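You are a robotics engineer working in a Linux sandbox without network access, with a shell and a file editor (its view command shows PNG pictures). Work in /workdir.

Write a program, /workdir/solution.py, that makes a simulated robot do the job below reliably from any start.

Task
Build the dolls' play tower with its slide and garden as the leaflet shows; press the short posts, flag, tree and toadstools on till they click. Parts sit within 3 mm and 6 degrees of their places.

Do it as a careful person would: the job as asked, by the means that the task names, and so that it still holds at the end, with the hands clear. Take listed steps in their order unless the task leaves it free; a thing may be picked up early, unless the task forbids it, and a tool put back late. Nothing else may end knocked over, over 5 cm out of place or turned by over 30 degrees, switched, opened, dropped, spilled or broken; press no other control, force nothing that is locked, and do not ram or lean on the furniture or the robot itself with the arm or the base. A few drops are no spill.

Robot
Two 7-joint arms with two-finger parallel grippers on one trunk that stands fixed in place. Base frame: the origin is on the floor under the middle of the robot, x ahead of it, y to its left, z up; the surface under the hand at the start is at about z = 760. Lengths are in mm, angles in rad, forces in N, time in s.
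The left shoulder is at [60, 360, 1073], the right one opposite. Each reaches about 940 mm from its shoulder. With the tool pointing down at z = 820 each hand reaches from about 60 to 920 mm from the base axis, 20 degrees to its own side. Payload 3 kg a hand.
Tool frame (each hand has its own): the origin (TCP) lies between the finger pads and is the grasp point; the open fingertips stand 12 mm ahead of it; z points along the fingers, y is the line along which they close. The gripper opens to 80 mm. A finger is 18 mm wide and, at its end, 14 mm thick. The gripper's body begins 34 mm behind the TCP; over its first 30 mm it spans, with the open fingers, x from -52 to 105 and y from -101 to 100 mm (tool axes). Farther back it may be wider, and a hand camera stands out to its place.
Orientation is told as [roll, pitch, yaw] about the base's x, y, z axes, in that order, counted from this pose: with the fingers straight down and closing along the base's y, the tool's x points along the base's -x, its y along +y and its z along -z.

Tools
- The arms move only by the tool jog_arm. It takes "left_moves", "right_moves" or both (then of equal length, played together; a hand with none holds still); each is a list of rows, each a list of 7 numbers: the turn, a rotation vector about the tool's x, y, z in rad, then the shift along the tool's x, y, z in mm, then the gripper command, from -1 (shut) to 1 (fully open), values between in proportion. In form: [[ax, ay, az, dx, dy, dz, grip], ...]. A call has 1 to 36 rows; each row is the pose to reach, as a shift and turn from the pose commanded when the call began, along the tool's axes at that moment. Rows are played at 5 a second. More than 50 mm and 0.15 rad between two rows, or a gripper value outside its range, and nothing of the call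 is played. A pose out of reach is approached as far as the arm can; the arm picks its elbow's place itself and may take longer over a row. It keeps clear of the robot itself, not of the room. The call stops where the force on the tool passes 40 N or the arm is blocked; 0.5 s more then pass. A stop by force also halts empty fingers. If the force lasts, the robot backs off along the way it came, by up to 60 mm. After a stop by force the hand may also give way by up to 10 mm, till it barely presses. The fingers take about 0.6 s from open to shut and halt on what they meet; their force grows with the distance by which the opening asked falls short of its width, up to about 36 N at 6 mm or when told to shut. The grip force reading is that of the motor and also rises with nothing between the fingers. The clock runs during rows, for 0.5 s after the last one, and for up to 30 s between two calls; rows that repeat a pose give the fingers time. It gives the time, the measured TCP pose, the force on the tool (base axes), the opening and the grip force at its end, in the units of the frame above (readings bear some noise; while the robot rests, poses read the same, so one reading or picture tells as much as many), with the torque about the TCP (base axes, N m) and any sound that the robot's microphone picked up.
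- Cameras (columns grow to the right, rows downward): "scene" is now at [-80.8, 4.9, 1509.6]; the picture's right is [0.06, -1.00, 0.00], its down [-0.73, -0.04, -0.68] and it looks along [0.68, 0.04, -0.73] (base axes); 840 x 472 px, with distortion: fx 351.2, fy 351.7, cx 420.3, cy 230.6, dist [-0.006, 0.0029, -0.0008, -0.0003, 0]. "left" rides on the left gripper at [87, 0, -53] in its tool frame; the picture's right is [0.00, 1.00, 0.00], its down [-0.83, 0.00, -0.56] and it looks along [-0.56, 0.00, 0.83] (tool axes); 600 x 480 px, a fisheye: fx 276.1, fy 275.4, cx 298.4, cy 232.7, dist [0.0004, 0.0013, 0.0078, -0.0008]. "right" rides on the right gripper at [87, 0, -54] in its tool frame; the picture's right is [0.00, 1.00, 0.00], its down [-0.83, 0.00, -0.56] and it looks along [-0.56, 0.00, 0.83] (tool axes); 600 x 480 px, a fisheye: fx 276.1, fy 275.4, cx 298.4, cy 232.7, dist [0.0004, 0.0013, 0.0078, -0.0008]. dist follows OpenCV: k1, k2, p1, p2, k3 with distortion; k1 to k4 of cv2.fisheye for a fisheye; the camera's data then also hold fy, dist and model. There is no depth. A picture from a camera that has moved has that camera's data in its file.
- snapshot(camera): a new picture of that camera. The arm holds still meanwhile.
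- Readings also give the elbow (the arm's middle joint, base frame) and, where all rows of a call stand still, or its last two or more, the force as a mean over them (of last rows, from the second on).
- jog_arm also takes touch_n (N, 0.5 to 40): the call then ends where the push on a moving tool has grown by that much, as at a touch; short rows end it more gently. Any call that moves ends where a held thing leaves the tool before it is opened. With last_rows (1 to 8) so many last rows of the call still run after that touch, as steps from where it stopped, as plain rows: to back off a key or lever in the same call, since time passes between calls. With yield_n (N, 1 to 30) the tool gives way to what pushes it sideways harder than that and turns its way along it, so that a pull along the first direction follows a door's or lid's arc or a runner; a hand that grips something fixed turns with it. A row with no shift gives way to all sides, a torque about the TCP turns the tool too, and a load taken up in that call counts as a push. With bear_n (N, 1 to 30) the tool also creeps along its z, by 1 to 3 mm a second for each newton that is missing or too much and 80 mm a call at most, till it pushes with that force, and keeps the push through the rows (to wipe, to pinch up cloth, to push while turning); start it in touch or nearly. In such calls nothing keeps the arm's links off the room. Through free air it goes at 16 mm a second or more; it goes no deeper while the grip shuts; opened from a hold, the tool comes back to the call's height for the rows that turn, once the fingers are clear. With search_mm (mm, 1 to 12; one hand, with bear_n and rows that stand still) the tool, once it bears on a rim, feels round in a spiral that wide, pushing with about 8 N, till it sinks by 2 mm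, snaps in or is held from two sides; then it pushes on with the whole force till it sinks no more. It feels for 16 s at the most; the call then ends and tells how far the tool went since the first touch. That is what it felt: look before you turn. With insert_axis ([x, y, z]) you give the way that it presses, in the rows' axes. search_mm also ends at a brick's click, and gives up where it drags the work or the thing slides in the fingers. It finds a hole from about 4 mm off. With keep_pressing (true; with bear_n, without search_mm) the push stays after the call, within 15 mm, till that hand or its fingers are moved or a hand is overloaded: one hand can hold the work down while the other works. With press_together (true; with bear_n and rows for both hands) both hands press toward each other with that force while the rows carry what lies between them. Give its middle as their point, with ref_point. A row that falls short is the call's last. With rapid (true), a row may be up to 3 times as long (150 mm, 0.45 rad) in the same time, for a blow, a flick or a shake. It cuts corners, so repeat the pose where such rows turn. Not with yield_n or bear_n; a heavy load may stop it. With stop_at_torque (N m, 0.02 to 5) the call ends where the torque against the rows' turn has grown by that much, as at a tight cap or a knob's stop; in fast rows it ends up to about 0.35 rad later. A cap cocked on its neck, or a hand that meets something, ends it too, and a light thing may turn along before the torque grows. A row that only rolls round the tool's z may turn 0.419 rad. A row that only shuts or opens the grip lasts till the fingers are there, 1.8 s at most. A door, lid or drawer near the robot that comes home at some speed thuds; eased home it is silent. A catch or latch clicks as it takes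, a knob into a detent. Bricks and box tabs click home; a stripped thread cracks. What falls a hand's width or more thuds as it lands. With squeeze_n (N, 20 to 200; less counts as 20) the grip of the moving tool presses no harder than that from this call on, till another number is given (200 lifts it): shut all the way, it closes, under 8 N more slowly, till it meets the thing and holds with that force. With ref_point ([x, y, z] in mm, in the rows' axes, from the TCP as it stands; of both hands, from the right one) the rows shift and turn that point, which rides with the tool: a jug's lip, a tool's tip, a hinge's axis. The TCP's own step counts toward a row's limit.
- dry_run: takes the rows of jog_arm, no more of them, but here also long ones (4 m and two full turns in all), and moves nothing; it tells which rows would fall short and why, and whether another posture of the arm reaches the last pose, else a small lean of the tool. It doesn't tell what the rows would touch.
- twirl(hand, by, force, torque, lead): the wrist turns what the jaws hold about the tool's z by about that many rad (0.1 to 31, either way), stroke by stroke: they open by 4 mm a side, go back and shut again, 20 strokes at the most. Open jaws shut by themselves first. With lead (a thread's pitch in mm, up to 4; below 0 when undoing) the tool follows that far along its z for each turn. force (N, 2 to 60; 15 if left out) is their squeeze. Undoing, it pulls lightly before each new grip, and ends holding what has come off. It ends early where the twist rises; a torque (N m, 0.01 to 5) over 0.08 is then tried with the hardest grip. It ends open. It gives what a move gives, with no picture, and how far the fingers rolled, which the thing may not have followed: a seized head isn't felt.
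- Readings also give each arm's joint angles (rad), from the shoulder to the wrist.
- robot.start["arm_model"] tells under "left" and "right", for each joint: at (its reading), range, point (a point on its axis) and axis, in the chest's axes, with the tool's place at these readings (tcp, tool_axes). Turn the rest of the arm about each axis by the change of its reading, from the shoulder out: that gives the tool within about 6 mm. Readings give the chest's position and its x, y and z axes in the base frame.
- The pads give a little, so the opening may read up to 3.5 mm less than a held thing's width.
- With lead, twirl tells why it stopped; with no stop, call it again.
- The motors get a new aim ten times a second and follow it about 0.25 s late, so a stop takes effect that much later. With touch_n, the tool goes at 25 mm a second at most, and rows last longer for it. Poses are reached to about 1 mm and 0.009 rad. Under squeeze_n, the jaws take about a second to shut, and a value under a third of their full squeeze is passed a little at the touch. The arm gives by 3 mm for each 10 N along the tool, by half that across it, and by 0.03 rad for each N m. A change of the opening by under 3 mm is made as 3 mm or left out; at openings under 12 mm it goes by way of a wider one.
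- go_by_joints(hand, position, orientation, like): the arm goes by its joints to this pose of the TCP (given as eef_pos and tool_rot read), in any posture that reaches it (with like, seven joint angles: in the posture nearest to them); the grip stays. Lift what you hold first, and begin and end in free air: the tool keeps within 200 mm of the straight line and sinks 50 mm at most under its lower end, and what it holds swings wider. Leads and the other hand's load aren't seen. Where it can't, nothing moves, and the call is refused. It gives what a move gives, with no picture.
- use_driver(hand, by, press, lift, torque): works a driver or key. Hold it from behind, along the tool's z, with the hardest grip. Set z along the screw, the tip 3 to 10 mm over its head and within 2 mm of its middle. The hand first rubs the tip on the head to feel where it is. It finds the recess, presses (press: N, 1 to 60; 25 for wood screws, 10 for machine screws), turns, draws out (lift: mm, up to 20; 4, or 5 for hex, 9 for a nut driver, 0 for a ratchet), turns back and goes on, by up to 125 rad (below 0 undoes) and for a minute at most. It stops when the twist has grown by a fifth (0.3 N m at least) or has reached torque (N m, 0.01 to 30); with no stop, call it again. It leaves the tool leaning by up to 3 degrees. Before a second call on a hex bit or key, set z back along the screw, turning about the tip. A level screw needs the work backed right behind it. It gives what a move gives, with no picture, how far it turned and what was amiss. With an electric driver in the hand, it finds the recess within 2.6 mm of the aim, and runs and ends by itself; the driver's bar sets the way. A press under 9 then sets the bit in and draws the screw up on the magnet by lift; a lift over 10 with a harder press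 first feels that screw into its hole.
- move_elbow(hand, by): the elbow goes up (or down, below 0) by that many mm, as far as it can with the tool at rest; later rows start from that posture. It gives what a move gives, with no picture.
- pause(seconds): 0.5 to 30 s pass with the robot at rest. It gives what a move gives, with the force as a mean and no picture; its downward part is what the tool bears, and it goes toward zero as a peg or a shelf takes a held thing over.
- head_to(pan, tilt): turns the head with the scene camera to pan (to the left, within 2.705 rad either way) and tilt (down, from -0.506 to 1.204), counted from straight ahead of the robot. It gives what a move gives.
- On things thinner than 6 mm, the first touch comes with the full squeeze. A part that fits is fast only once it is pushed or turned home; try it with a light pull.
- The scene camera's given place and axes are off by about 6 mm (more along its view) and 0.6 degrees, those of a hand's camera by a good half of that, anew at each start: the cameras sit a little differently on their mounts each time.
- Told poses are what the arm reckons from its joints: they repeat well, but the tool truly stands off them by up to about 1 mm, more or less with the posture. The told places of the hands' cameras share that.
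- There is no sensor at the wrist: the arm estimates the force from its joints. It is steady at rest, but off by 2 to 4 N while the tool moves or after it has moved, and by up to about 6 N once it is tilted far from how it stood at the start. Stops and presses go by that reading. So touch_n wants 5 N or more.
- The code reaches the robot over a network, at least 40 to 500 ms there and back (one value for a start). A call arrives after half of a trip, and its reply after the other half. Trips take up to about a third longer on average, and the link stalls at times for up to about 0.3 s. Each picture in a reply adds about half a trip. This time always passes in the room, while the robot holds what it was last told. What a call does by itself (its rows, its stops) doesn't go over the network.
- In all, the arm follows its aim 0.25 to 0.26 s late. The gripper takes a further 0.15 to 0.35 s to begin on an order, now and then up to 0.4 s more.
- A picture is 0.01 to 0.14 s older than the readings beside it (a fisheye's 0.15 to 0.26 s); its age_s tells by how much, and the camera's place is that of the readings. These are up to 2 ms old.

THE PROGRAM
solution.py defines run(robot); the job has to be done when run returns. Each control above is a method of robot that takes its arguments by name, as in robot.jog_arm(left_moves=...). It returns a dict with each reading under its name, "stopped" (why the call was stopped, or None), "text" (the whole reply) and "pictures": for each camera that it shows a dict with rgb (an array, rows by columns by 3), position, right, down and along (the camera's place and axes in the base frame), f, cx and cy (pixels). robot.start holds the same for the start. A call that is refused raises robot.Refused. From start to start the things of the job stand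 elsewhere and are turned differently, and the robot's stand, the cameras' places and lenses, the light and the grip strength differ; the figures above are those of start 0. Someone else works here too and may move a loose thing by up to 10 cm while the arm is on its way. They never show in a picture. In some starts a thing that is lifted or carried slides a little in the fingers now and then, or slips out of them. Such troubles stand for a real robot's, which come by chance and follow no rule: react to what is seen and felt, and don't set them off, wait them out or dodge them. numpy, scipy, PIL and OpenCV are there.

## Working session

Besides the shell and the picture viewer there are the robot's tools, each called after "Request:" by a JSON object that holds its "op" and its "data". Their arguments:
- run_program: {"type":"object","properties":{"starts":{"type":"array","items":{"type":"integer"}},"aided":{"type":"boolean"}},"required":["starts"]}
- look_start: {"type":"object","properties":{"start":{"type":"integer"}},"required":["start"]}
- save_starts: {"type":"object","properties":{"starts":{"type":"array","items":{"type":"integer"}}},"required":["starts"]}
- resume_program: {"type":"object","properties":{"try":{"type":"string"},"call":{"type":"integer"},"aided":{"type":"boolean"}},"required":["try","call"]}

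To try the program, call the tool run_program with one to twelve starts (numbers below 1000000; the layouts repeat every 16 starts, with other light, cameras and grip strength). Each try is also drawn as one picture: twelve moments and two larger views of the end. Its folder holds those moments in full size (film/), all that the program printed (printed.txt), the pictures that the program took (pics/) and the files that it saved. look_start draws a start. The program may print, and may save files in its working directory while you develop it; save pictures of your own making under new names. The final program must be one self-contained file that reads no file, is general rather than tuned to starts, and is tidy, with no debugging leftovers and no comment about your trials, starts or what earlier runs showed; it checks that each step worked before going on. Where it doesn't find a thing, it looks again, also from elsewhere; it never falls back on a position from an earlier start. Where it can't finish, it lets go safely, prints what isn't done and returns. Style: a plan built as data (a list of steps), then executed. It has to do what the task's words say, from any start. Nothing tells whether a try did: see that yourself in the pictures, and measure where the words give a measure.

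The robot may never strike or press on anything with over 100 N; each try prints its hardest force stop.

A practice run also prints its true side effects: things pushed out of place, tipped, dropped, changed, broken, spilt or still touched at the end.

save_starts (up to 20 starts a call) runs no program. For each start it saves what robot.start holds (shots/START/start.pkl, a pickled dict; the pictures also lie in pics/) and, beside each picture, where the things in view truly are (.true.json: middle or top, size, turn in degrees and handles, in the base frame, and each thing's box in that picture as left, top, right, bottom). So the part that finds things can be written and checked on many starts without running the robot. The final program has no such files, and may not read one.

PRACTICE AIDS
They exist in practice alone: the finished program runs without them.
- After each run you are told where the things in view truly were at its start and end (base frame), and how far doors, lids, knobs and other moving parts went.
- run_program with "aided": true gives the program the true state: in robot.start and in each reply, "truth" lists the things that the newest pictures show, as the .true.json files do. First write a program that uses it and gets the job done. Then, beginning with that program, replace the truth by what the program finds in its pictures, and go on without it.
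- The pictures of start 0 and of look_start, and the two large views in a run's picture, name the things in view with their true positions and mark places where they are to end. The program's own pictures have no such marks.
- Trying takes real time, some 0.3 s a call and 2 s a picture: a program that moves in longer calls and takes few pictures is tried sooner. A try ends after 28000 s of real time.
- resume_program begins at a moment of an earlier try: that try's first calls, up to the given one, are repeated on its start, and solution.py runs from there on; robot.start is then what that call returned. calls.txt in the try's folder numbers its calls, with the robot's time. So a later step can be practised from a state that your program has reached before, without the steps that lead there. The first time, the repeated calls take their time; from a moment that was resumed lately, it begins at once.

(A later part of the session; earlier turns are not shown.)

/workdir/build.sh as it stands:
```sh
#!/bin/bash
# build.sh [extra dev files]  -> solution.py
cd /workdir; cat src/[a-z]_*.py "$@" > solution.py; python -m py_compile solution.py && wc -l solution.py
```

```bash
cd /workdir; cut -c1-240 runs/032_start94/trace.txt; grep -n go_by runs/032_start94/calls.txt -B1 -A1
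```

```text
[229] state deck
[229] == deck deck left 16 8 (29.9, 29.9, 4) 9.3
[231] elbow left 37 [ 322.  450. 1246.] [ 315.  404. 1272.] 1.0 [ 2.58 -0.84 -2.27  1.72 -0.49  0.79 -0.89] [ 2.79 -0.7  -2.52  1.74 -0.17  0.73 -1.08]
[234] part [ 0.9  -0.87 -0.12  0.    0.   -0.03] 0.44 0.75 269
[234] TROUBLE the deck does not show clearly
[237] elbow left 34 [ 342.  428. 1223.] [ 338.  399. 1239.] 0.7 [ 2.71 -0.89 -2.41  1.71 -0.45  0.68 -0.92] [ 2.84 -0.81 -2.56  1.72 -0.24  0.64 -1.04]
[239] unwound left [ 2.06  0.2  -2.2   2.02  0.17  1.25 -0.14] [-0.08 -0.12  0.01  2.03  0.    1.24 -0.01] 2.1 0.4 None
[247] elbow left 33 [ 307.  414. 1280.] [ 272.  298. 1314.] 0.8 [-0.47  0.7   0.86  1.85 -0.81  0.77 -2.47] [ 0.27  0.49  0.04  1.89 -0.09  0.59 -2.9 ]
[248] tray [-1.47  0.37 -0.64  0.   -0.   -0.  ] 0.67 1034
[248] locate deck [696. 167. 790.] | 1296 [694. 170. 774.] 6 0.87 0.97 | 1294 [694. 171. 782.] 174 0.87 0.96 | 1284 [694. 171. 782.] 174 0.87 0.97
[248] == tall post None left 12 0 (0, 0, 62) 2.9
[253] part [ 0.12  0.61  0.1  -0.    0.   -0.03] 0.66 0.78 238
[258] hold [0.5 0.2 0.7] [ 0.2  0.1 -0. ] 0.91 1.00 214 
[258] off [ 0.42  0.6  49.58] 0.1
[260] hold [0.5 0.1 0.6] [ 0.2  0.1 -0. ] 0.90 1.00 221 
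[260] off [-0.05  0.56 13.98] 0.1
[262] hold [0.4 0.2 0.4] [ 0.2 -0.  -0. ] 0.90 1.00 211 
[262] off [0.19 0.05 3.96] 0.4
[263] sunk [ 0.23 -1.31 -1.14] [ 1.3  0.  -0.8]
[266] released 0.93 1.00 241 0.20 0.43 65
[266] == deck deck left 14 8 (0, 34, 4) 2.1
[268] unsure railing 0.36 0.58 265 6
[270] part [-0.52 -0.42  0.73  0.   -0.    0.  ] 0.84 0.96 1019
[275] hold [0.7 0.  0.3] [-0.1 -0.4  0.1] 0.77 0.79 393 
[275] plate [ 1.18 -0.8  -0.01] [-0.07 -0.03 -0.38] 0.96 1024
[275] host [-0.1  -0.08  0.11] [0.01 0.02 0.04] 0.97 270
[275] off [-1.13  0.04 72.4 ] 0.8
[277] hold [ 0.8 -0.   0.2] [-0.1 -0.3  0.2] 0.79 0.84 399 
[277] plate [0.01 0.09 0.09] [-0.09 -0.   -0.04] 0.87 1914
[277] host [-0.15  0.1   0.06] [0.03 0.02 0.19] 0.66 342
[277] off [-0.33  0.04 36.64] 0.5
[279] hold [ 0.6 -0.   0.4] [-0.1 -0.1  0.1] 0.78 0.81 388 
[279] plate [0.   0.13 0.18] [-0.11 -0.02  0.  ] 0.88 2007
[279] host [-0.13  0.05  0.02] [0.08 0.01 0.03] 0.71 400
[279] off [-0.15 -0.15 27.28] 0.6
[282] lined [ 0.17 -0.01 26.18] 0.1
[283] sunk [ 0.18 -0.61  0.27] [ 1.3 -0.3 -1.1]
[287] released 0.93 0.98 578 0.21 0.55 70
[289] plate [ 0.14 -0.03  0.07] [-0.1  -0.06 -0.  ] 0.89 1771
[289] placed deck [ 0.18 -0.12 -0.32] [ 0.11 -0.51 -0.03] 0.9 0.98 1052 plate [671.27  35.56 760.  ]
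238-238 594.2 s jog_arm
239:239 598.7 s go_by_joints
240-240 603.0 s jog_arm
```

```bash
cd /workdir; echo '{}' > dev/cfg.json; ./build.sh dev/rec.py; rm -rf old/src_033; cp -r src old/src_033
```

```text
2657 solution.py
```

Request:
{"op": "run_program", "data": {"starts": [88,100,110,111,92,70,73,66]}}

```text
start 88: the program ran to its end; ended at 1840 s after 664 calls; force stops 0; side effects: none; picture: runs/033_start88/film.png
truly, at the start (base frame, mm): tower lawn plate middle [697.0, 87.0, 770.0], turned 177.0 degrees; toy sandpit middle [767.0, -191.0, 773.0], turned -94.0 degrees; tall post middle [598.0, 397.0, 808.0], turned -90.0 degrees; tall post middle [598.0, 353.0, 808.0], turned -90.0 degrees; tall post middle [598.0, 309.0, 808.0], turned -90.0 degrees; tall post middle [598.0, 265.0, 808.0], turned -90.0 degrees; tower deck middle [686.0, 361.0, 776.0], turned -90.0 degrees; slide chute middle [859.0, -153.0, 804.0], turned -94.0 degrees; toy ladder middle [773.0, -101.0, 804.0], turned 86.0 degrees; toy railing middle [686.0, 267.0, 787.0], turned 0.0 degrees; toy railing middle [824.0, 268.0, 787.0], turned 0.0 degrees; tower roof middle [824.0, 360.0, 794.0], turned -90.0 degrees; short post middle [553.0, 397.0, 804.0], turned -90.0 degrees; short post middle [553.0, 353.0, 804.0], turned -90.0 degrees; short post middle [553.0, 309.0, 804.0], turned -90.0 degrees; short post middle [553.0, 265.0, 804.0], turned -90.0 degrees
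truly, at the end (base frame, mm): tower lawn plate middle [696.0, 87.0, 770.0], turned 177.0 degrees; toy sandpit middle [734.0, 63.0, 777.0], turned -3.0 degrees; tall post middle [598.0, 397.0, 808.0], turned -90.0 degrees; tall post middle [598.0, 353.0, 808.0], turned -90.0 degrees; tall post middle [598.0, 309.0, 808.0], turned -90.0 degrees; tall post middle [598.0, 265.0, 808.0], turned -90.0 degrees; tower deck middle [733.0, 62.0, 829.0], turned 87.0 degrees; slide chute middle [395.0, -534.0, 785.0], turned 44.0 degrees; toy ladder middle [796.0, 58.0, 808.0], turned -4.0 degrees; toy railing middle [686.0, 268.0, 787.0], turned 0.0 degrees; toy railing middle [824.0, 268.0, 787.0], turned 0.0 degrees; tower roof middle [824.0, 360.0, 794.0], turned -90.0 degrees; short post middle [695.0, 105.0, 809.0], turned -108.0 degrees; short post middle [691.0, 25.0, 809.0], turned -111.0 degrees; short post middle [771.0, 20.0, 809.0], turned -123.0 degrees; short post middle [775.0, 100.0, 809.0], turned -138.0 degrees
ladder: stopped in row 4 (left hand): the held thing left the tool; the commanded pose is now the measured one
slide: stopped in row 4 (left hand): the held thing left the tool; the commanded pose is now the measured one
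slide: not where it was: slide
Stopped: the slide is not to be found
Not done: slide, railing 1, railing 2, tall post 1, tall post 2, tall post 3, tall post 4, roof, trunk, flag, toadstool 1, toadstool 2, crown
calls 664 real s 2319 cpu s 330

start 100: the program ran to its end; ended at 1371 s after 564 calls; force stops 0; side effects: none; picture: runs/033_start100/film.png
truly, at the start (base frame, mm): tower lawn plate middle [630.0, -60.0, 770.0], turned -90.0 degrees; toy sandpit middle [758.0, -362.0, 773.0], turned -91.0 degrees; tall post middle [600.0, 254.0, 808.0], turned -90.0 degrees; tall post middle [600.0, 210.0, 808.0], turned -90.0 degrees; tall post middle [600.0, 166.0, 808.0], turned -90.0 degrees; tall post middle [600.0, 122.0, 808.0], turned -90.0 degrees; tower deck middle [688.0, 218.0, 776.0], turned -90.0 degrees; slide chute middle [849.0, -319.0, 804.0], turned -91.0 degrees; toy ladder middle [760.0, -271.0, 804.0], turned 89.0 degrees; toy railing middle [688.0, 124.0, 787.0], turned 0.0 degrees; toy railing middle [826.0, 124.0, 787.0], turned 0.0 degrees; tower roof middle [826.0, 216.0, 794.0], turned -90.0 degrees; short post middle [555.0, 254.0, 804.0], turned -90.0 degrees; short post middle [555.0, 210.0, 804.0], turned -90.0 degrees; short post middle [555.0, 166.0, 804.0], turned -90.0 degrees; short post middle [555.0, 122.0, 804.0], turned -90.0 degrees
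truly, at the end (base frame, mm): tower lawn plate middle [625.0, -65.0, 770.0], turned -89.0 degrees; toy sandpit middle [647.0, -26.0, 777.0], turned -89.0 degrees; tall post middle [687.0, -66.0, 878.0], turned -122.0 degrees; tall post middle [607.0, -67.0, 878.0], turned -89.0 degrees; tall post middle [686.0, 14.0, 878.0], turned -74.0 degrees; tall post middle [606.0, 13.0, 878.0], turned -103.0 degrees; tower deck middle [647.0, -26.0, 829.0], turned 91.0 degrees; slide chute middle [648.0, -127.0, 808.0], turned -89.0 degrees; toy ladder middle [646.0, 37.0, 808.0], turned 91.0 degrees; toy railing middle [689.0, -26.0, 847.0], turned 91.0 degrees; toy railing middle [604.0, -27.0, 847.0], turned 91.0 degrees; tower roof middle [647.0, -26.0, 944.0], turned -89.0 degrees; short post middle [607.0, -67.0, 809.0], turned -74.0 degrees; short post middle [686.0, 14.0, 809.0], turned -150.0 degrees; short post middle [606.0, 13.0, 809.0], turned -104.0 degrees; toy flag middle [648.0, -33.0, 985.0], turned -87.0 degrees
The play tower is built.
calls 564 real s 2053 cpu s 98

start 110: the program ran to its end; ended at 1343 s after 607 calls; force stops 0; side effects: none; picture: runs/033_start110/film.png
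truly, at the start (base frame, mm): tower lawn plate middle [672.0, 34.0, 770.0], turned -88.0 degrees; toy sandpit middle [805.0, -252.0, 773.0], turned -90.0 degrees; tall post middle [650.0, 354.0, 808.0], turned -90.0 degrees; tall post middle [650.0, 310.0, 808.0], turned -90.0 degrees; tall post middle [650.0, 266.0, 808.0], turned -90.0 degrees; tall post middle [650.0, 222.0, 808.0], turned -90.0 degrees; tower deck middle [738.0, 318.0, 776.0], turned -90.0 degrees; slide chute middle [895.0, -208.0, 804.0], turned -90.0 degrees; toy ladder middle [805.0, -162.0, 804.0], turned 90.0 degrees; toy railing middle [738.0, 224.0, 787.0], turned 0.0 degrees; toy railing middle [876.0, 224.0, 787.0], turned 0.0 degrees; tower roof middle [876.0, 316.0, 794.0], turned -90.0 degrees; short post middle [605.0, 354.0, 804.0], turned -90.0 degrees; short post middle [605.0, 310.0, 804.0], turned -90.0 degrees; short post middle [605.0, 266.0, 804.0], turned -90.0 degrees; short post middle [605.0, 222.0, 804.0], turned -90.0 degrees
truly, at the end (base frame, mm): tower lawn plate middle [670.0, 33.0, 770.0], turned -87.0 degrees; toy sandpit middle [689.0, 71.0, 777.0], turned 3.0 degrees; tall post middle [732.0, 34.0, 878.0], turned -117.0 degrees; tall post middle [652.0, 30.0, 878.0], turned -162.0 degrees; tall post middle [728.0, 114.0, 878.0], turned -72.0 degrees; tall post middle [648.0, 110.0, 878.0], turned -72.0 degrees; tower deck middle [690.0, 71.0, 829.0], turned 93.0 degrees; slide chute middle [695.0, -30.0, 808.0], turned -87.0 degrees; toy ladder middle [687.0, 134.0, 808.0], turned 93.0 degrees; toy railing middle [648.0, 69.0, 847.0], turned -87.0 degrees; toy railing middle [733.0, 73.0, 847.0], turned -87.0 degrees; tower roof middle [690.0, 71.0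, 944.0], turned -87.0 degrees; short post middle [652.0, 30.0, 809.0], turned -87.0 degrees; short post middle [728.0, 114.0, 809.0], turned -147.0 degrees; short post middle [648.0, 110.0, 809.0], turned -162.0 degrees; toy flag middle [690.0, 64.0, 985.0], turned -87.0 degrees
sandpit: not where it was: slide
The play tower is built.
calls 607 real s 2110 cpu s 107

start 111: the program ran to its end; ended at 1493 s after 593 calls; force stops 0; side effects: none; picture: runs/033_start111/film.png
truly, at the start (base frame, mm): tower lawn plate middle [623.0, -64.0, 770.0], turned -93.0 degrees; toy sandpit middle [770.0, -355.0, 773.0], turned -89.0 degrees; tall post middle [600.0, 254.0, 808.0], turned -90.0 degrees; tall post middle [600.0, 210.0, 808.0], turned -90.0 degrees; tall post middle [600.0, 166.0, 808.0], turned -90.0 degrees; tall post middle [600.0, 122.0, 808.0], turned -90.0 degrees; tower deck middle [688.0, 218.0, 776.0], turned -90.0 degrees; slide chute middle [859.0, -310.0, 804.0], turned -89.0 degrees; toy ladder middle [769.0, -265.0, 804.0], turned 91.0 degrees; toy railing middle [688.0, 124.0, 787.0], turned 0.0 degrees; toy railing middle [826.0, 124.0, 787.0], turned 0.0 degrees; tower roof middle [826.0, 216.0, 794.0], turned -90.0 degrees; short post middle [555.0, 254.0, 804.0], turned -90.0 degrees; short post middle [555.0, 210.0, 804.0], turned -90.0 degrees; short post middle [555.0, 166.0, 804.0], turned -90.0 degrees; short post middle [555.0, 122.0, 804.0], turned -90.0 degrees
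truly, at the end (base frame, mm): tower lawn plate middle [617.0, -70.0, 770.0], turned -92.0 degrees; toy sandpit middle [641.0, -33.0, 777.0], turned 88.0 degrees; tall post middle [679.0, -74.0, 878.0], turned -121.0 degrees; tall post middle [599.0, -71.0, 878.0], turned -77.0 degrees; tall post middle [682.0, 6.0, 878.0], turned -77.0 degrees; tall post middle [602.0, 9.0, 878.0], turned -107.0 degrees; tower deck middle [640.0, -32.0, 829.0], turned 88.0 degrees; slide chute middle [637.0, -134.0, 808.0], turned -92.0 degrees; toy ladder middle [643.0, 31.0, 808.0], turned 88.0 degrees; toy railing middle [662.0, -31.0, 836.0], turned 94.0 degrees; toy railing middle [598.0, -31.0, 847.0], turned 88.0 degrees; tower roof middle [640.0, -33.0, 944.0], turned -92.0 degrees; short post middle [599.0, -71.0, 809.0], turned -92.0 degrees; short post middle [682.0, 6.0, 809.0], turned -152.0 degrees; short post middle [602.0, 9.0, 809.0], turned -107.0 degrees; toy flag middle [640.0, -40.0, 985.0], turned -92.0 degrees
slide: not where it was: slide
The play tower is built.
calls 593 real s 2368 cpu s 100

start 92: the program ran to its end; ended at 1439 s after 586 calls; force stops 0; side effects: none; picture: runs/033_start92/film.png
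truly, at the start (base frame, mm): tower lawn plate middle [658.0, -42.0, 770.0], turned -9.0 degrees; toy sandpit middle [803.0, -325.0, 773.0], turned -91.0 degrees; tall post middle [646.0, 246.0, 808.0], turned -91.0 degrees; tall post middle [646.0, 202.0, 808.0], turned -91.0 degrees; tall post middle [645.0, 158.0, 808.0], turned -91.0 degrees; tall post middle [645.0, 114.0, 808.0], turned -91.0 degrees; tower deck middle [734.0, 209.0, 776.0], turned -91.0 degrees; slide chute middle [893.0, -282.0, 804.0], turned -91.0 degrees; toy ladder middle [804.0, -234.0, 804.0], turned 89.0 degrees; toy railing middle [733.0, 115.0, 787.0], turned -1.0 degrees; toy railing middle [871.0, 113.0, 787.0], turned -1.0 degrees; tower roof middle [872.0, 205.0, 794.0], turned -91.0 degrees; short post middle [601.0, 247.0, 804.0], turned -91.0 degrees; short post middle [601.0, 203.0, 804.0], turned -91.0 degrees; short post middle [600.0, 159.0, 804.0], turned -91.0 degrees; short post middle [600.0, 115.0, 804.0], turned -91.0 degrees
truly, at the end (base frame, mm): tower lawn plate middle [656.0, -46.0, 770.0], turned -8.0 degrees; toy sandpit middle [621.0, -18.0, 777.0], turned 82.0 degrees; tall post middle [666.0, 16.0, 878.0], turned 172.0 degrees; tall post middle [655.0, -63.0, 878.0], turned -174.0 degrees; tall post middle [587.0, 27.0, 878.0], turned -83.0 degrees; tall post middle [576.0, -52.0, 878.0], turned -68.0 degrees; tower deck middle [621.0, -19.0, 829.0], turned 82.0 degrees; slide chute middle [721.0, -34.0, 808.0], turned -8.0 degrees; toy ladder middle [558.0, -9.0, 808.0], turned 171.0 degrees; toy railing middle [615.0, -61.0, 847.0], turned 172.0 degrees; toy railing middle [626.0, 23.0, 847.0], turned -8.0 degrees; tower roof middle [621.0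, -18.0, 944.0], turned -98.0 degrees; short post middle [655.0, -64.0, 809.0], turned 156.0 degrees; short post middle [587.0, 27.0, 809.0], turned -84.0 degrees; short post middle [576.0, -52.0, 809.0], turned -69.0 degrees; toy flag middle [628.0, -19.0, 985.0], turned -8.0 degrees
slide: not where it was: railing
The play tower is built.
calls 586 real s 2214 cpu s 101

start 70: the program ran to its end; ended at 1407 s after 582 calls; force stops 0; side effects: none; picture: runs/033_start70/film.png
truly, at the start (base frame, mm): tower lawn plate middle [613.0, 36.0, 770.0], turned -91.0 degrees; toy sandpit middle [755.0, -252.0, 773.0], turned -90.0 degrees; tall post middle [600.0, 348.0, 808.0], turned -91.0 degrees; tall post middle [599.0, 304.0, 808.0], turned -91.0 degrees; tall post middle [599.0, 260.0, 808.0], turned -91.0 degrees; tall post middle [598.0, 216.0, 808.0], turned -91.0 degrees; tower deck middle [687.0, 311.0, 776.0], turned -91.0 degrees; slide chute middle [845.0, -208.0, 804.0], turned -90.0 degrees; toy ladder middle [755.0, -162.0, 804.0], turned 90.0 degrees; toy railing middle [686.0, 217.0, 787.0], turned -1.0 degrees; toy railing middle [824.0, 215.0, 787.0], turned -1.0 degrees; tower roof middle [825.0, 307.0, 794.0], turned -91.0 degrees; short post middle [555.0, 349.0, 804.0], turned -91.0 degrees; short post middle [554.0, 305.0, 804.0], turned -91.0 degrees; short post middle [554.0, 261.0, 804.0], turned -91.0 degrees; short post middle [553.0, 217.0, 804.0], turned -91.0 degrees
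truly, at the end (base frame, mm): tower lawn plate middle [610.0, 34.0, 770.0], turned -90.0 degrees; toy sandpit middle [632.0, 72.0, 777.0], turned 90.0 degrees; tall post middle [672.0, 32.0, 878.0], turned -168.0 degrees; tall post middle [592.0, 32.0, 878.0], turned -165.0 degrees; tall post middle [673.0, 112.0, 878.0], turned -75.0 degrees; tall post middle [593.0, 112.0, 878.0], turned -75.0 degrees; tower deck middle [632.0, 72.0, 829.0], turned 90.0 degrees; slide chute middle [632.0, -29.0, 808.0], turned -90.0 degrees; toy ladder middle [632.0, 135.0, 808.0], turned 90.0 degrees; toy railing middle [675.0, 72.0, 847.0], turned -90.0 degrees; toy railing middle [589.0, 72.0, 847.0], turned -90.0 degrees; tower roof middle [633.0, 72.0, 944.0], turned -90.0 degrees; short post middle [592.0, 32.0, 809.0], turned -91.0 degrees; short post middle [672.0, 32.0, 809.0], turned -63.0 degrees; short post middle [673.0, 112.0, 809.0], turned -151.0 degrees; short post middle [593.0, 112.0, 809.0], turned -91.0 degrees
railing 2: not where it was: roof
The play tower is built.
calls 582 real s 2119 cpu s 102

start 73: the program ran to its end; ended at 1470 s after 616 calls; force stops 0; side effects: none; picture: runs/033_start73/film.png
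truly, at the start (base frame, mm): tower lawn plate middle [619.0, -10.0, 770.0], turned -167.0 degrees; toy sandpit middle [811.0, -303.0, 773.0], turned -89.0 degrees; tall post middle [648.0, 310.0, 808.0], turned -90.0 degrees; tall post middle [648.0, 266.0, 808.0], turned -90.0 degrees; tall post middle [647.0, 222.0, 808.0], turned -90.0 degrees; tall post middle [647.0, 178.0, 808.0], turned -90.0 degrees; tower deck middle [736.0, 273.0, 776.0], turned -90.0 degrees; slide chute middle [900.0, -257.0, 804.0], turned -89.0 degrees; toy ladder middle [810.0, -213.0, 804.0], turned 91.0 degrees; toy railing middle [735.0, 179.0, 787.0], turned 0.0 degrees; toy railing middle [873.0, 179.0, 787.0], turned 0.0 degrees; tower roof middle [874.0, 271.0, 794.0], turned -90.0 degrees; short post middle [603.0, 310.0, 804.0], turned -90.0 degrees; short post middle [603.0, 266.0, 804.0], turned -90.0 degrees; short post middle [602.0, 222.0, 804.0], turned -90.0 degrees; short post middle [602.0, 178.0, 804.0], turned -90.0 degrees
truly, at the end (base frame, mm): tower lawn plate middle [608.0, -5.0, 770.0], turned -165.0 degrees; toy sandpit middle [650.0, -17.0, 777.0], turned 105.0 degrees; tall post middle [621.0, -65.0, 878.0], turned 161.0 degrees; tall post middle [601.0, 12.0, 878.0], turned -74.0 degrees; tall post middle [679.0, 32.0, 878.0], turned -60.0 degrees; tall post middle [698.0, -45.0, 878.0], turned -74.0 degrees; tower deck middle [650.0, -16.0, 829.0], turned 104.0 degrees; slide chute middle [552.0, -42.0, 808.0], turned -165.0 degrees; toy ladder middle [711.0, -1.0, 808.0], turned 14.0 degrees; toy railing middle [640.0, 25.0, 847.0], turned -166.0 degrees; toy railing middle [661.0, -57.0, 847.0], turned 14.0 degrees; tower roof middle [650.0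, -17.0, 944.0], turned -165.0 degrees; short post middle [621.0, -65.0, 809.0], turned -105.0 degrees; short post middle [601.0, 12.0, 809.0], turned 15.0 degrees; short post middle [699.0, -45.0, 809.0], turned -105.0 degrees; short post middle [679.0, 32.0, 809.0], turned 44.0 degrees
railing 2: the railing does not show clearly
The play tower is built.
calls 616 real s 2366 cpu s 118

start 66: the program ran to its end; ended at 1494 s after 702 calls; force stops 0; side effects: none; picture: runs/033_start66/film.png
truly, at the start (base frame, mm): tower lawn plate middle [557.0, 105.0, 770.0], turned 161.0 degrees; toy sandpit middle [772.0, -177.0, 773.0], turned -87.0 degrees; tall post middle [600.0, 404.0, 808.0], turned -90.0 degrees; tall post middle [600.0, 360.0, 808.0], turned -90.0 degrees; tall post middle [600.0, 316.0, 808.0], turned -90.0 degrees; tall post middle [600.0, 272.0, 808.0], turned -90.0 degrees; tower deck middle [688.0, 368.0, 776.0], turned -90.0 degrees; slide chute middle [859.0, -128.0, 804.0], turned -87.0 degrees; toy ladder middle [767.0, -87.0, 804.0], turned 93.0 degrees; toy railing middle [688.0, 274.0, 787.0], turned 0.0 degrees; toy railing middle [826.0, 274.0, 787.0], turned 0.0 degrees; tower roof middle [826.0, 366.0, 794.0], turned -90.0 degrees; short post middle [555.0, 404.0, 804.0], turned -90.0 degrees; short post middle [555.0, 360.0, 804.0], turned -90.0 degrees; short post middle [555.0, 316.0, 804.0], turned -90.0 degrees; short post middle [555.0, 272.0, 804.0], turned -90.0 degrees
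truly, at the end (base frame, mm): tower lawn plate middle [541.0, 106.0, 770.0], turned 161.0 degrees; toy sandpit middle [570.0, 74.0, 777.0], turned 161.0 degrees; tall post middle [519.0, 48.0, 878.0], turned -170.0 degrees; tall post middle [545.0, 124.0, 878.0], turned -79.0 degrees; tall post middle [595.0, 23.0, 878.0], turned -79.0 degrees; tall post middle [621.0, 98.0, 878.0], turned -94.0 degrees; tower deck middle [569.0, 73.0, 829.0], turned 71.0 degrees; slide chute middle [474.0, 106.0, 808.0], turned 161.0 degrees; toy ladder middle [629.0, 53.0, 808.0], turned -19.0 degrees; toy railing middle [583.0, 114.0, 847.0], turned 161.0 degrees; toy railing middle [555.0, 33.0, 847.0], turned 161.0 degrees; tower roof middle [569.0, 73.0, 944.0], turned 161.0 degrees; short post middle [519.0, 48.0, 809.0], turned 101.0 degrees; short post middle [595.0, 23.0, 809.0], turned -124.0 degrees; toy flag middle [563.0, 75.0, 985.0], turned 161.0 degrees; toy tree trunk middle [471.0, 185.0, 802.0], turned -61.0 degrees
ladder: the part does not go in
The play tower is built.
calls 702 real s 2512 cpu s 121
```

```bash
cd /workdir; for s in 88 100 110 111 92 70 73 66; do echo $s $(grep -c "heard.*snap" runs/033_start$s/trace.txt) $(grep -c unwound runs/033_start$s/trace.txt); done; awk '/state railing 1/,/state tall post 2/' runs/033_start111/trace.txt | cut -c1-230; tail -30 runs/033_start111/trace.txt | cut -c1-200
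```

```text
88 4 5
100 9 1
110 9 0
111 9 0
92 9 0
70 9 1
73 9 0
66 9 1
[277] state railing 1
[277] == railing railing 1 left 16 16 (0, 0, 33) 2.3
[283] part [-0.21 -0.02  0.01  0.   -0.    0.  ] 0.97 0.99 740
[288] hold [-0.  -0.   0.1] [-0.  -0.  -0.1] 0.94 1.00 302 [-1.8 -0.   1.6] [-0.1  0.2 -0. ] 0.98 1.00 326 SLID
[288] plate [-1.02  0.28  0.01] [-0.02  0.01 -0.17] 0.93 567
[288] host [ 0.18  0.26 -0.07] [-0.05 -0.    0.07] 0.83 286
[288] off [-1.55  0.71 57.51] 0.3
[290] hold [-0.3 -0.   0.2] [-0.  0. -0.] 0.99 1.00 334 
[290] plate [ 0.15 -0.22 -0.02] [-0.05  0.03  0.02] 0.89 1090
[290] host [ 0.18  0.26 -0.04] [-0.03 -0.03  0.01] 0.85 551
[290] off [ 0.21  0.02 22.04] 0.1
[292] hold [-0.3 -0.  -0. ] [-0.1  0.  -0. ] 0.98 0.99 331 
[292] plate [ 0.11 -0.12  0.23] [-0.06  0.02  0.04] 0.86 1093
[292] host [ 0.2   0.27 -0.14] [-0.07 -0.04  0.06] 0.85 561
[292] off [-0.09  0.06 12.19] 0.2
[292] lined [-0.09  0.06 12.19] 0.2
[293] sunk [0.83 0.57 1.34] [-1.2 -0.2  2.1]
[297] released 0.99 1.00 393 0.30 0.47 124
[299] plate [0.05 0.2  0.34] [-0.02  0.03 -0.  ] 0.92 1390
[299] placed railing 1 [ 0.16 -0.56  0.77] [-0.02  0.31 -0.08] 0.91 0.93 645 plate [621.18 -64.96 760.  ]
[299] gaps [2.3  2.41]
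[299] state railing 2
[299] == railing railing 2 left 16 16 (0, 0, 33) 4.4
[303] part [-1.36 -0.1   0.21 -0.    0.   -0.  ] 0.92 0.97 617
[308] hold [-0.1  0.  -0. ] [ 0.2  0.1 -0.1] 0.99 1.00 204 
[308] plate [-0.06 -0.06  0.02] [-0.03 -0.03  0.  ] 0.89 689
[308] host [0.57 0.42 0.  ] [ 0.    0.01 -0.25] 0.9 292
[308] off [-1.15 -2.42 57.85] 0.7
[310] hold [-0.1  0.   0. ] [ 0.2  0.  -0.1] 0.96 1.00 204 
[310] plate [-0.01  0.08  0.27] [-0.05 -0.08  0.02] 0.89 1411
[310] host [0.62 0.56 0.15] [-0.03 -0.04 -0.15] 0.81 468
[310] off [-0.94  0.25 21.42] 0.5
[312] hold [-0.1  0.   0.1] [ 0.2  0.  -0.1] 0.98 1.00 207 
[312] plate [-0.05  0.02  0.24] [-0.03 -0.09  0.04] 0.84 1401
[312] host [ 1.01  0.57 -0.27] [ 0.14 -0.06 -0.39] 0.82 435
[312] off [ 0.32  0.29 12.44] 0.3
[314] lined [-0.16  0.03 11.86] 0.2
[315] sunk [ 0.14 -0.57  6.56] [-1.7  0.1  0.1]
[318] sunk [-1.06  0.91  0.15] [-2.1  0.8 -0.3]
[322] released 0.98 1.00 506 0.29 0.40 84
[324] plate [-0.81  0.58  0.12] [-0.05 -0.07  0.23] 0.93 1476
[324] placed railing 2 [-0.57  1.13  0.57] [-0.15 -0.24 -0.85] 0.86 0.95 411 plate [620.3  -64.37 760.  ]
[324] gaps [2.1 0.9]
[326] elbow left 40 [ -99.  503. 1320.] [ -60.  345. 1376.] 0.3 [ 0.47 -0.88 -0.76  2.54 -0.57  1.36  0.52] [-0.25 -0.63 -0.18  2.58 -0.12  1.19  0.1 ]
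[334] plate [ 1.37  0.14 -0.16] [-0.05  0.02  0.06] 0.91 2775
[334] placed slide [0.43 0.63 0.04] [-0.58 -0.05  0.17] 0.82 0.94 505 plate [621.67 -64.24 760.  ]
[334] placed ladder [ 0.04  0.17 -0.51] [-0.26  0.31 -0.13] 0.75 0.95 456 plate [621.67 -64.24 760.  ]
[334] placed railing 2 [-0.12  1.68  0.79] [-0.33  0.25 -0.77] 0.7 0.91 440 plate [621.67 -64.24 760.  ]
[334] gaps [2.19 2.08] [1.6 0.8]
[334] placed railing 1 [-0.45  0.39  0.29] [-0.15  0.39 -0.12] 0.65 0.82 387 plate [621.67 -64.24 760.  ]
[334] gaps [0.87 0.87] [0.01 0.01] [1.36 2.04] [3.22 2.91]
[334] state tall post 1
[334] == tall post tall post 1 right 0 0 (0, 0, 62) 0.0
[338] part [-0.19  0.08 -0.05 -0.    0.   -0.02] 0.92 1.0 409
[343] hold [-0.1 -0.   0.2] [-0.1  0.2 -0. ] 0.86 1.00 218 
[343] plate [-0.19 -0.6  -0.11] [ 0.04 -0.02 -0.04] 0.93 777
[343] host [0.09 0.01 0.04] [ 0.03 -0.01 -0.02] 0.88 188
[343] off [-1.27 -0.25 63.79] 0.2
[345] hold [-0.1 -0.2  0.2] [ 0.2  0.2 -0. ] 0.85 1.00 230 
[345] plate [-0.05  0.   -0.03] [ 0.08 -0.05  0.  ] 0.94 1629
[345] host [ 0.1  -0.04  0.11] [ 0.09 -0.03  0.01] 0.89 403
[345] off [ 0.02  0.13 28.04] 0.4
[347] hold [-0.  -0.1  0.2] [0.2 0.1 0. ] 0.80 1.00 210 
[347] plate [-0.04  0.02  0.05] [ 0.1  -0.03  0.  ] 0.94 1719
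[347] host [ 0.12 -0.04  0.08] [ 0.08 -0.02  0.05] 0.85 418
[347] off [ 0.55  0.33 18.41] 0.2
[350] lined [ 0.22 -0.66 18.32] 0.4
[351] sunk [ 0.16  0.6  10.52] [-0.6  1.6 -0.4]
[354] sunk [-1.03 -0.53 -0.88] [-0.5  1.3  0. ]
[358] released 0.87 0.92 188 0.22 0.36 80
[360] plate [-0.64 -1.53 -0.53] [ 0.04 -0.04  0.31] 0.95 1398
[360] placed tall post 1 [ 0.72  0.56 -0.51] [ 0.35 -0.41  0.15] 0.75 0.94 296 plate [620.76 -66.3  760.  ]
[360] state tall post 2
[558] part [-0.07  0.01  0.05  0.    0.    0.02] 0.75 0.84 382
[562] elbow right 32 [ 283. -199. 1248.] [ 299. -267. 1275.] 0.4 [-2.32 -0.8   2.43  1.87  0.76  0.76 -1.36] [-2.67 -0.66  2.81  1.91  0.35  0.63 -1.12]
[564] REFUSED go_by_joints it found no way there; nothing moved
[566] hold [-0.1  0.1 -0.1] [-0.1 -0.1 -0.1] 0.48 0.66 156 
[566] plate [-0.51  0.09 -0.06] [0.   0.   0.03] 0.89 696
[566] host [-0.23 -0.29  0.02] [-0.   -0.03 -0.01] 0.96 146
[566] off [ 0.69 -1.27 58.36] 0.2
[568] hold [-0.1  0.2  0.1] [ 0.   0.1 -0.1] 0.46 0.66 153 
[568] plate [ 0.   -0.01 -0.04] [0.   0.02 0.03] 0.86 1320
[568] host [-0.26 -0.35  0.04] [-0.   -0.05 -0.02] 0.92 304
[568] off [ 0.37  0.21 22.91] 0.2
[570] hold [-0.2  0.2  0.1] [-0.  -0.1 -0. ] 0.47 0.66 156 
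[570] plate [-0.   -0.03 -0.02] [0.01 0.02 0.03] 0.83 1226
[570] host [-0.29 -0.37 -0.01] [ 0.01 -0.05 -0.02] 0.91 309
[570] off [-0.27 -0.73 12.94] 0.3
[573] lined [ 0.42 -0.42 12.84] 0.3
[574] sunk [ 0.5  -0.03  7.54] [-0.3  1.4  0.8]
[575] heard snap
[577] sunk [-0.69  0.07  0.24] [-0.2  1.7  1.5]
[580] released 0.90 0.99 265 0.02 0.24 6
[582] plate [-0.13 -0.12 -0.5 ] [ 0.02 -0.04 -0.07] 0.87 1148
[582] placed crown [-0.05 -0.08 -0.25] [ 0.01  0.06 -0.21] 0.85 0.99 445 plate [617.88 -69.4  760.  ]
[590] plate [-0.15 -0.51 -0.51] [-0.02 -0.02 -0.01] 0.94 1985
[590] placed slide [0.61 0.63 0.12] [-0.46  0.    0.22] 0.82 0.97 384 plate [617.74 -69.92 760.  ]
[590] placed ladder [ 0.56 -0.07 -0.15] [0.5  0.   0.77] 0.74 0.94 208 plate [617.74 -69.92 760.  ]
[590] placed crown [-0.37 -0.07  0.14] [0.07 0.03 0.03] 0.91 0.94 566 plate [617.74 -69.92 760.  ]
[590] placed toadstool 2 [-0.22  1.38  0.23] [-0.1   0.01 -0.08] 0.82 0.94 189 plate [617.74 -69.92 760.  ]
[590] placed toadstool 1 [-0.31  1.37  0.22] [-0.13  0.01 -0.02] 0.81 0.96 141 plate [617.74 -69.92 760.  ]
[590] placed flag [0.43 0.94 0.26] [ 0.52 -0.12  0.73] 0.77 0.98 370 plate [617.74 -69.92 760.  ]
[593] elbow right 50 [ -97. -547. 1290.] [ -92. -457. 1345.] 1.0 [-2.52  1.    2.3   2.52 -0.68  1.46  0.63] [-2.85  0.78  2.5   2.56 -0.45  1.29  0.4 ]
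```

```bash
cd /workdir; awk '/state ladder/,0' runs/033_start88/trace.txt | cut -c1-230 | grep -v elbow | head -150
```

```text
[225] state ladder
[225] == ladder ladder left 8 8 (-2, 0, 58) 1.5
[229] part [-0.41 -1.52 -0.41 -0.   -0.    0.01] 0.79 0.95 694
[233] TROUBLE stopped in row 4 (left hand): the held thing left the tool; the commanded pose is now the measured one
[244] still there ladder
[244] == ladder ladder left 8 8 (-2, 0, 58) 1.5
[248] part [ 0.01  0.65 -0.61  0.   -0.   -0.  ] 0.76 0.96 666
[253] hold [-0.3  0.1  0.9] [-0.2 -1.5  0.4] 0.78 0.94 534 [-0.1  0.   1.4] [-0.2 -1.  -0.2] 0.80 0.85 543 SLID
[253] plate [-0.03 -0.06 -0.46] [-0.07  0.03 -0.03] 0.84 279
[253] host [ 0.08 -0.43 -0.07] [-0.02  0.02 -0.06] 0.79 467
[253] off [ 1.52 -0.64 88.4 ] 1.1
[255] hold [-0.7  0.1 -0.3] [-0.3  0.   1.1] 0.68 0.92 229 
[255] plate [-0.44  0.3   0.11] [-0.04 -0.02  0.2 ] 0.71 379
[255] host [-0.51  0.24 -0.25] [-0.    0.12 -0.24] 0.67 690
[255] off [-1.57  0.15 20.6 ] 1.2
[257] hold [-0.8  0.1 -0.3] [-0.2  0.2  0.8] 0.68 0.94 216 
[257] plate [-0.16 -0.08  0.19] [-0.   -0.01  0.15] 0.69 282
[257] host [-0.28  0.65 -0.78] [-0.03  0.06 -0.34] 0.63 528
[257] off [ 0.29  1.3  11.96] 0.4
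[258] lined [ 0.23 -0.11 11.67] 0.2
[259] sunk [-0.06 -0.25  6.97] [ 0.  -0.1  0. ]
[262] sunk [-0.67 -0.31  0.77] [ 0.5  0.2 -0.5]
[266] released 0.71 0.90 196 0.07 0.21 37
[269] plate [-0.17 -0.03 -0.38] [-0.02  0.02  0.01] 0.83 1238
[269] placed ladder [-0.87 -1.34 -1.87] [-0.76 -0.14 -0.48] 0.76 0.95 448 plate [696.15  86.1  760.  ]
[269] state slide
[269] == slide slide left 0 0 (-28, 0, 63) 0.1
[274] part [-0.05 -0.63  0.1   0.   -0.   -0.01] 0.79 1.0 489
[278] TROUBLE stopped in row 4 (left hand): the held thing left the tool; the commanded pose is now the measured one
[290] locate slide [ 416. -116.  792.] | 992 [414. -81. 786.] 90 0.78 1.00 | 991 [414. -80. 786.] 90 0.78 1.00 | 979 [414. -80. 786.] 90 0.77 1.00
[290] == slide None right 34 56 (-39, -23.75, 30) 8.9
[294] part [1.37 0.14 0.3  0.   0.   0.01] 0.49 0.63 304
[299] hold [-0.1 -1.8 -0.8] [-1.5 -0.8  0.5] 0.77 0.91 286 
[299] off [-4.35  0.91 46.26] 1.8
[301] hold [ 0.3 -1.1 -0.7] [-0.3 -1.2  0.5] 0.65 0.79 234 [ 0.5 -1.5 -0.2] [-1.9 -2.4  1.4] 0.78 0.89 276 SLID
[301] off [-0.27 -0.87 12.9 ] 2.0
[303] hold [-0.1 -0.2 -0.1] [-0.1  0.2 -0.1] 0.81 0.87 286 
[303] off [ 0.55 -0.21  3.75] 0.4
[304] sunk [ 2.14 -1.39  2.48] [ 0.4 -1.1  1.6]
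[307] released 0.00 0.47 0 0.09 0.93 33
[307] unsure slide 0.08 0.52 354 5
[307] == slide slide left 0 0 (-28, 0, 63) 0.1
[308] heard thud
[311] unsure slide 0.0 0.0 263 5
[311] TROUBLE not where it was: slide
[332] tray [ 1.34 -0.32 -0.55 -0.    0.   -0.  ] 0.79 1830
[332] locate slide [588. -82. 797.] | 0 [580. -74. 827.] 104 0.05 0.08 | 0 [ 608. -106.  766.] 78 0.05 0.08 | 0 [571. -88. 808.] 133 0.05 0.07
[344] tray [ 2.05 -0.65 -0.54  0.   -0.    0.  ] 0.76 1718
[344] locate slide [596. 263. 804.] | 1 [623. 281. 772.] 50 0.08 0.15 | 1 [584. 280. 857.] 140 0.07 0.12 | 0 [565. 304. 807.] 90 0.05 0.12
[377] tray [ 0.82  0.08 -2.05  0.   -0.   -0.  ] 0.82 1700
[377] locate slide [598. 367. 797.] | 1 [625. 383. 806.] 90 0.08 0.15 | 1 [626. 368. 791.] 69 0.06 0.14 | 1 [629. 375. 811.] 126 0.07 0.15
[395] tray [-1.35  0.58 -0.99  0.   -0.    0.01] 0.68 1384
[395] locate slide [609. 301. 804.] | 2 [569. 343. 816.] 90 0.08 0.17 | 1 [564. 292. 828.] 97 0.07 0.15 | 1 [620. 337. 795.] 90 0.08 0.10
[400] unwound right [-1.87  0.39  1.95  2.01 -0.37  1.29  0.28] [-0.13 -0.12  0.05  2.03  0.    1.23 -0.  ] 0.5 0.6 None
[409] tray [-9.3   0.38 -0.35 -0.    0.   -0.  ] 0.66 1897
[418] tray [ 0.45  1.05  0.05 -0.    0.    0.  ] 0.77 2173
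[418] locate slide [ 912. -113.  867.] | 0 [ 917. -156.  898.] 107 0.05 0.11 | 0 [ 935. -110.  927.] 133 0.05 0.08 | 0 [ 943. -105.  869.] 52 0.04 0.11
[430] tray [ 1.45 -0.04 -0.74 -0.    0.   -0.  ] 0.64 1542
[439] tray [-0.05 -0.04 -1.57 -0.   -0.    0.  ] 0.76 1545
[439] locate slide [591. 339. 799.] | 1 [598. 323. 800.] 116 0.09 0.14 | 1 [565. 319. 819.] 90 0.05 0.18 | 0 [628. 386. 801.] 90 0.06 0.11
[456] locate slide [983. 217. 805.] | 1 [1039.  254.  824.] 75 0.08 0.16 | 1 [978. 205. 836.] 142 0.07 0.13 | 1 [1006.  192.  773.] 69 0.07 0.11
[469] locate slide [1013.  -12.  813.] | 1 [1036.    8.  830.] 121 0.10 0.16 | 1 [1016.   36.  831.] 91 0.12 0.16 | 1 [1056.  -30.  821.] 125 0.10 0.16
[479] faint slide 0.0 0.0 0
[499] tray [-2.01 -1.14  0.1   0.    0.   -0.  ] 0.67 1493
[499] locate slide [588. 266. 800.] | 1 [630. 288. 788.] 53 0.08 0.11 | 0 [627. 281. 846.] 126 0.06 0.09 | 0 [632. 308. 795.] 88 0.05 0.12
[512] tray [ 9.2  -1.69 -1.03 -0.    0.   -0.  ] 0.83 1860
[512] locate slide [588. -87. 797.] | 1 [567. -63. 751.] 58 0.07 0.09 | 0 [584. -66. 738.] 41 0.05 0.07 | 0 [568. -88. 768.] 59 0.04 0.06
[526] unwound left [-1.88  0.39  1.95  2.01 -0.37  1.3   0.28] [-0.13 -0.12  0.06  2.03  0.    1.24 -0.01] 1.7 0.4 None
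[543] tray [ 1.87  0.64 -1.88 -0.   -0.    0.  ] 0.8 1603
[543] locate slide [596. 353. 793.] | 1 [616. 356. 764.] 0 0.08 0.12 | 1 [565. 380. 769.] 63 0.06 0.12 | 0 [569. 383. 798.] 90 0.06 0.09
[562] tray [ 0.38  0.88 -0.75 -0.    0.    0.  ] 0.86 2065
[562] locate slide [602. -93. 794.] | 0 [625. -87. 767.] 94 0.05 0.08 | 0 [ 631. -106.  793.] 51 0.05 0.06 | 0 [641. -74. 783.] 116 0.04 0.07
[570] unwound left [-2.19  0.21  2.18  2.02 -0.17  1.25  0.13] [-0.12 -0.12  0.04  2.03  0.01  1.24 -0.01] 1.9 0.2 None
[576] tray [-1.3   0.35 -0.56 -0.   -0.    0.  ] 0.72 1443
[576] locate slide [610. 305. 807.] | 1 [567. 341. 792.] 105 0.08 0.19 | 1 [569. 346. 789.] 90 0.08 0.13 | 1 [561. 304. 827.] 116 0.07 0.12
[581] unwound right [-1.95  0.34  2.    2.02 -0.32  1.27  0.24] [-0.16 -0.12  0.08  2.03  0.01  1.23 -0.01] 1.3 0.9 None
[590] tray [ 0.17  0.24 -1.58 -0.01  0.   -0.  ] 0.77 1870
[599] tray [-9.43  0.87 -0.51 -0.    0.    0.  ] 0.8 2254
[599] locate slide [ 910. -110.  866.] | 0 [ 941. -103.  867.] 51 0.04 0.11 | 0 [ 925. -129.  892.] 92 0.04 0.07 | 0 [ 958. -107.  866.] 58 0.04 0.09
[606] unwound left [-2.3   0.18  2.28  2.02 -0.14  1.25  0.1 ] [-0.17 -0.12  0.09  2.03  0.01  1.24 -0.01] 1.9 0.7 None
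[612] tray [ 1.87  0.83 -0.85 -0.01 -0.   -0.  ] 0.69 1791
[621] tray [-0.32 -0.48 -1.78 -0.   -0.    0.  ] 0.81 1632
[621] locate slide [593. 335. 800.] | 1 [566. 329. 778.] 70 0.07 0.16 | 1 [562. 351. 800.] 90 0.07 0.11 | 1 [565. 329. 789.] 90 0.06 0.14
[638] locate slide [983. 217. 804.] | 1 [1007.  194.  777.] 73 0.09 0.13 | 1 [975. 204. 840.] 146 0.07 0.13 | 1 [1012.  189.  802.] 105 0.06 0.13
[651] locate slide [1013.  -11.  813.] | 2 [989. -32. 864.] 121 0.13 0.20 | 1 [998.  -3. 864.] 168 0.10 0.14 | 1 [1036.    7.  830.] 122 0.10 0.16
[661] faint slide 0.0 0.0 0
```

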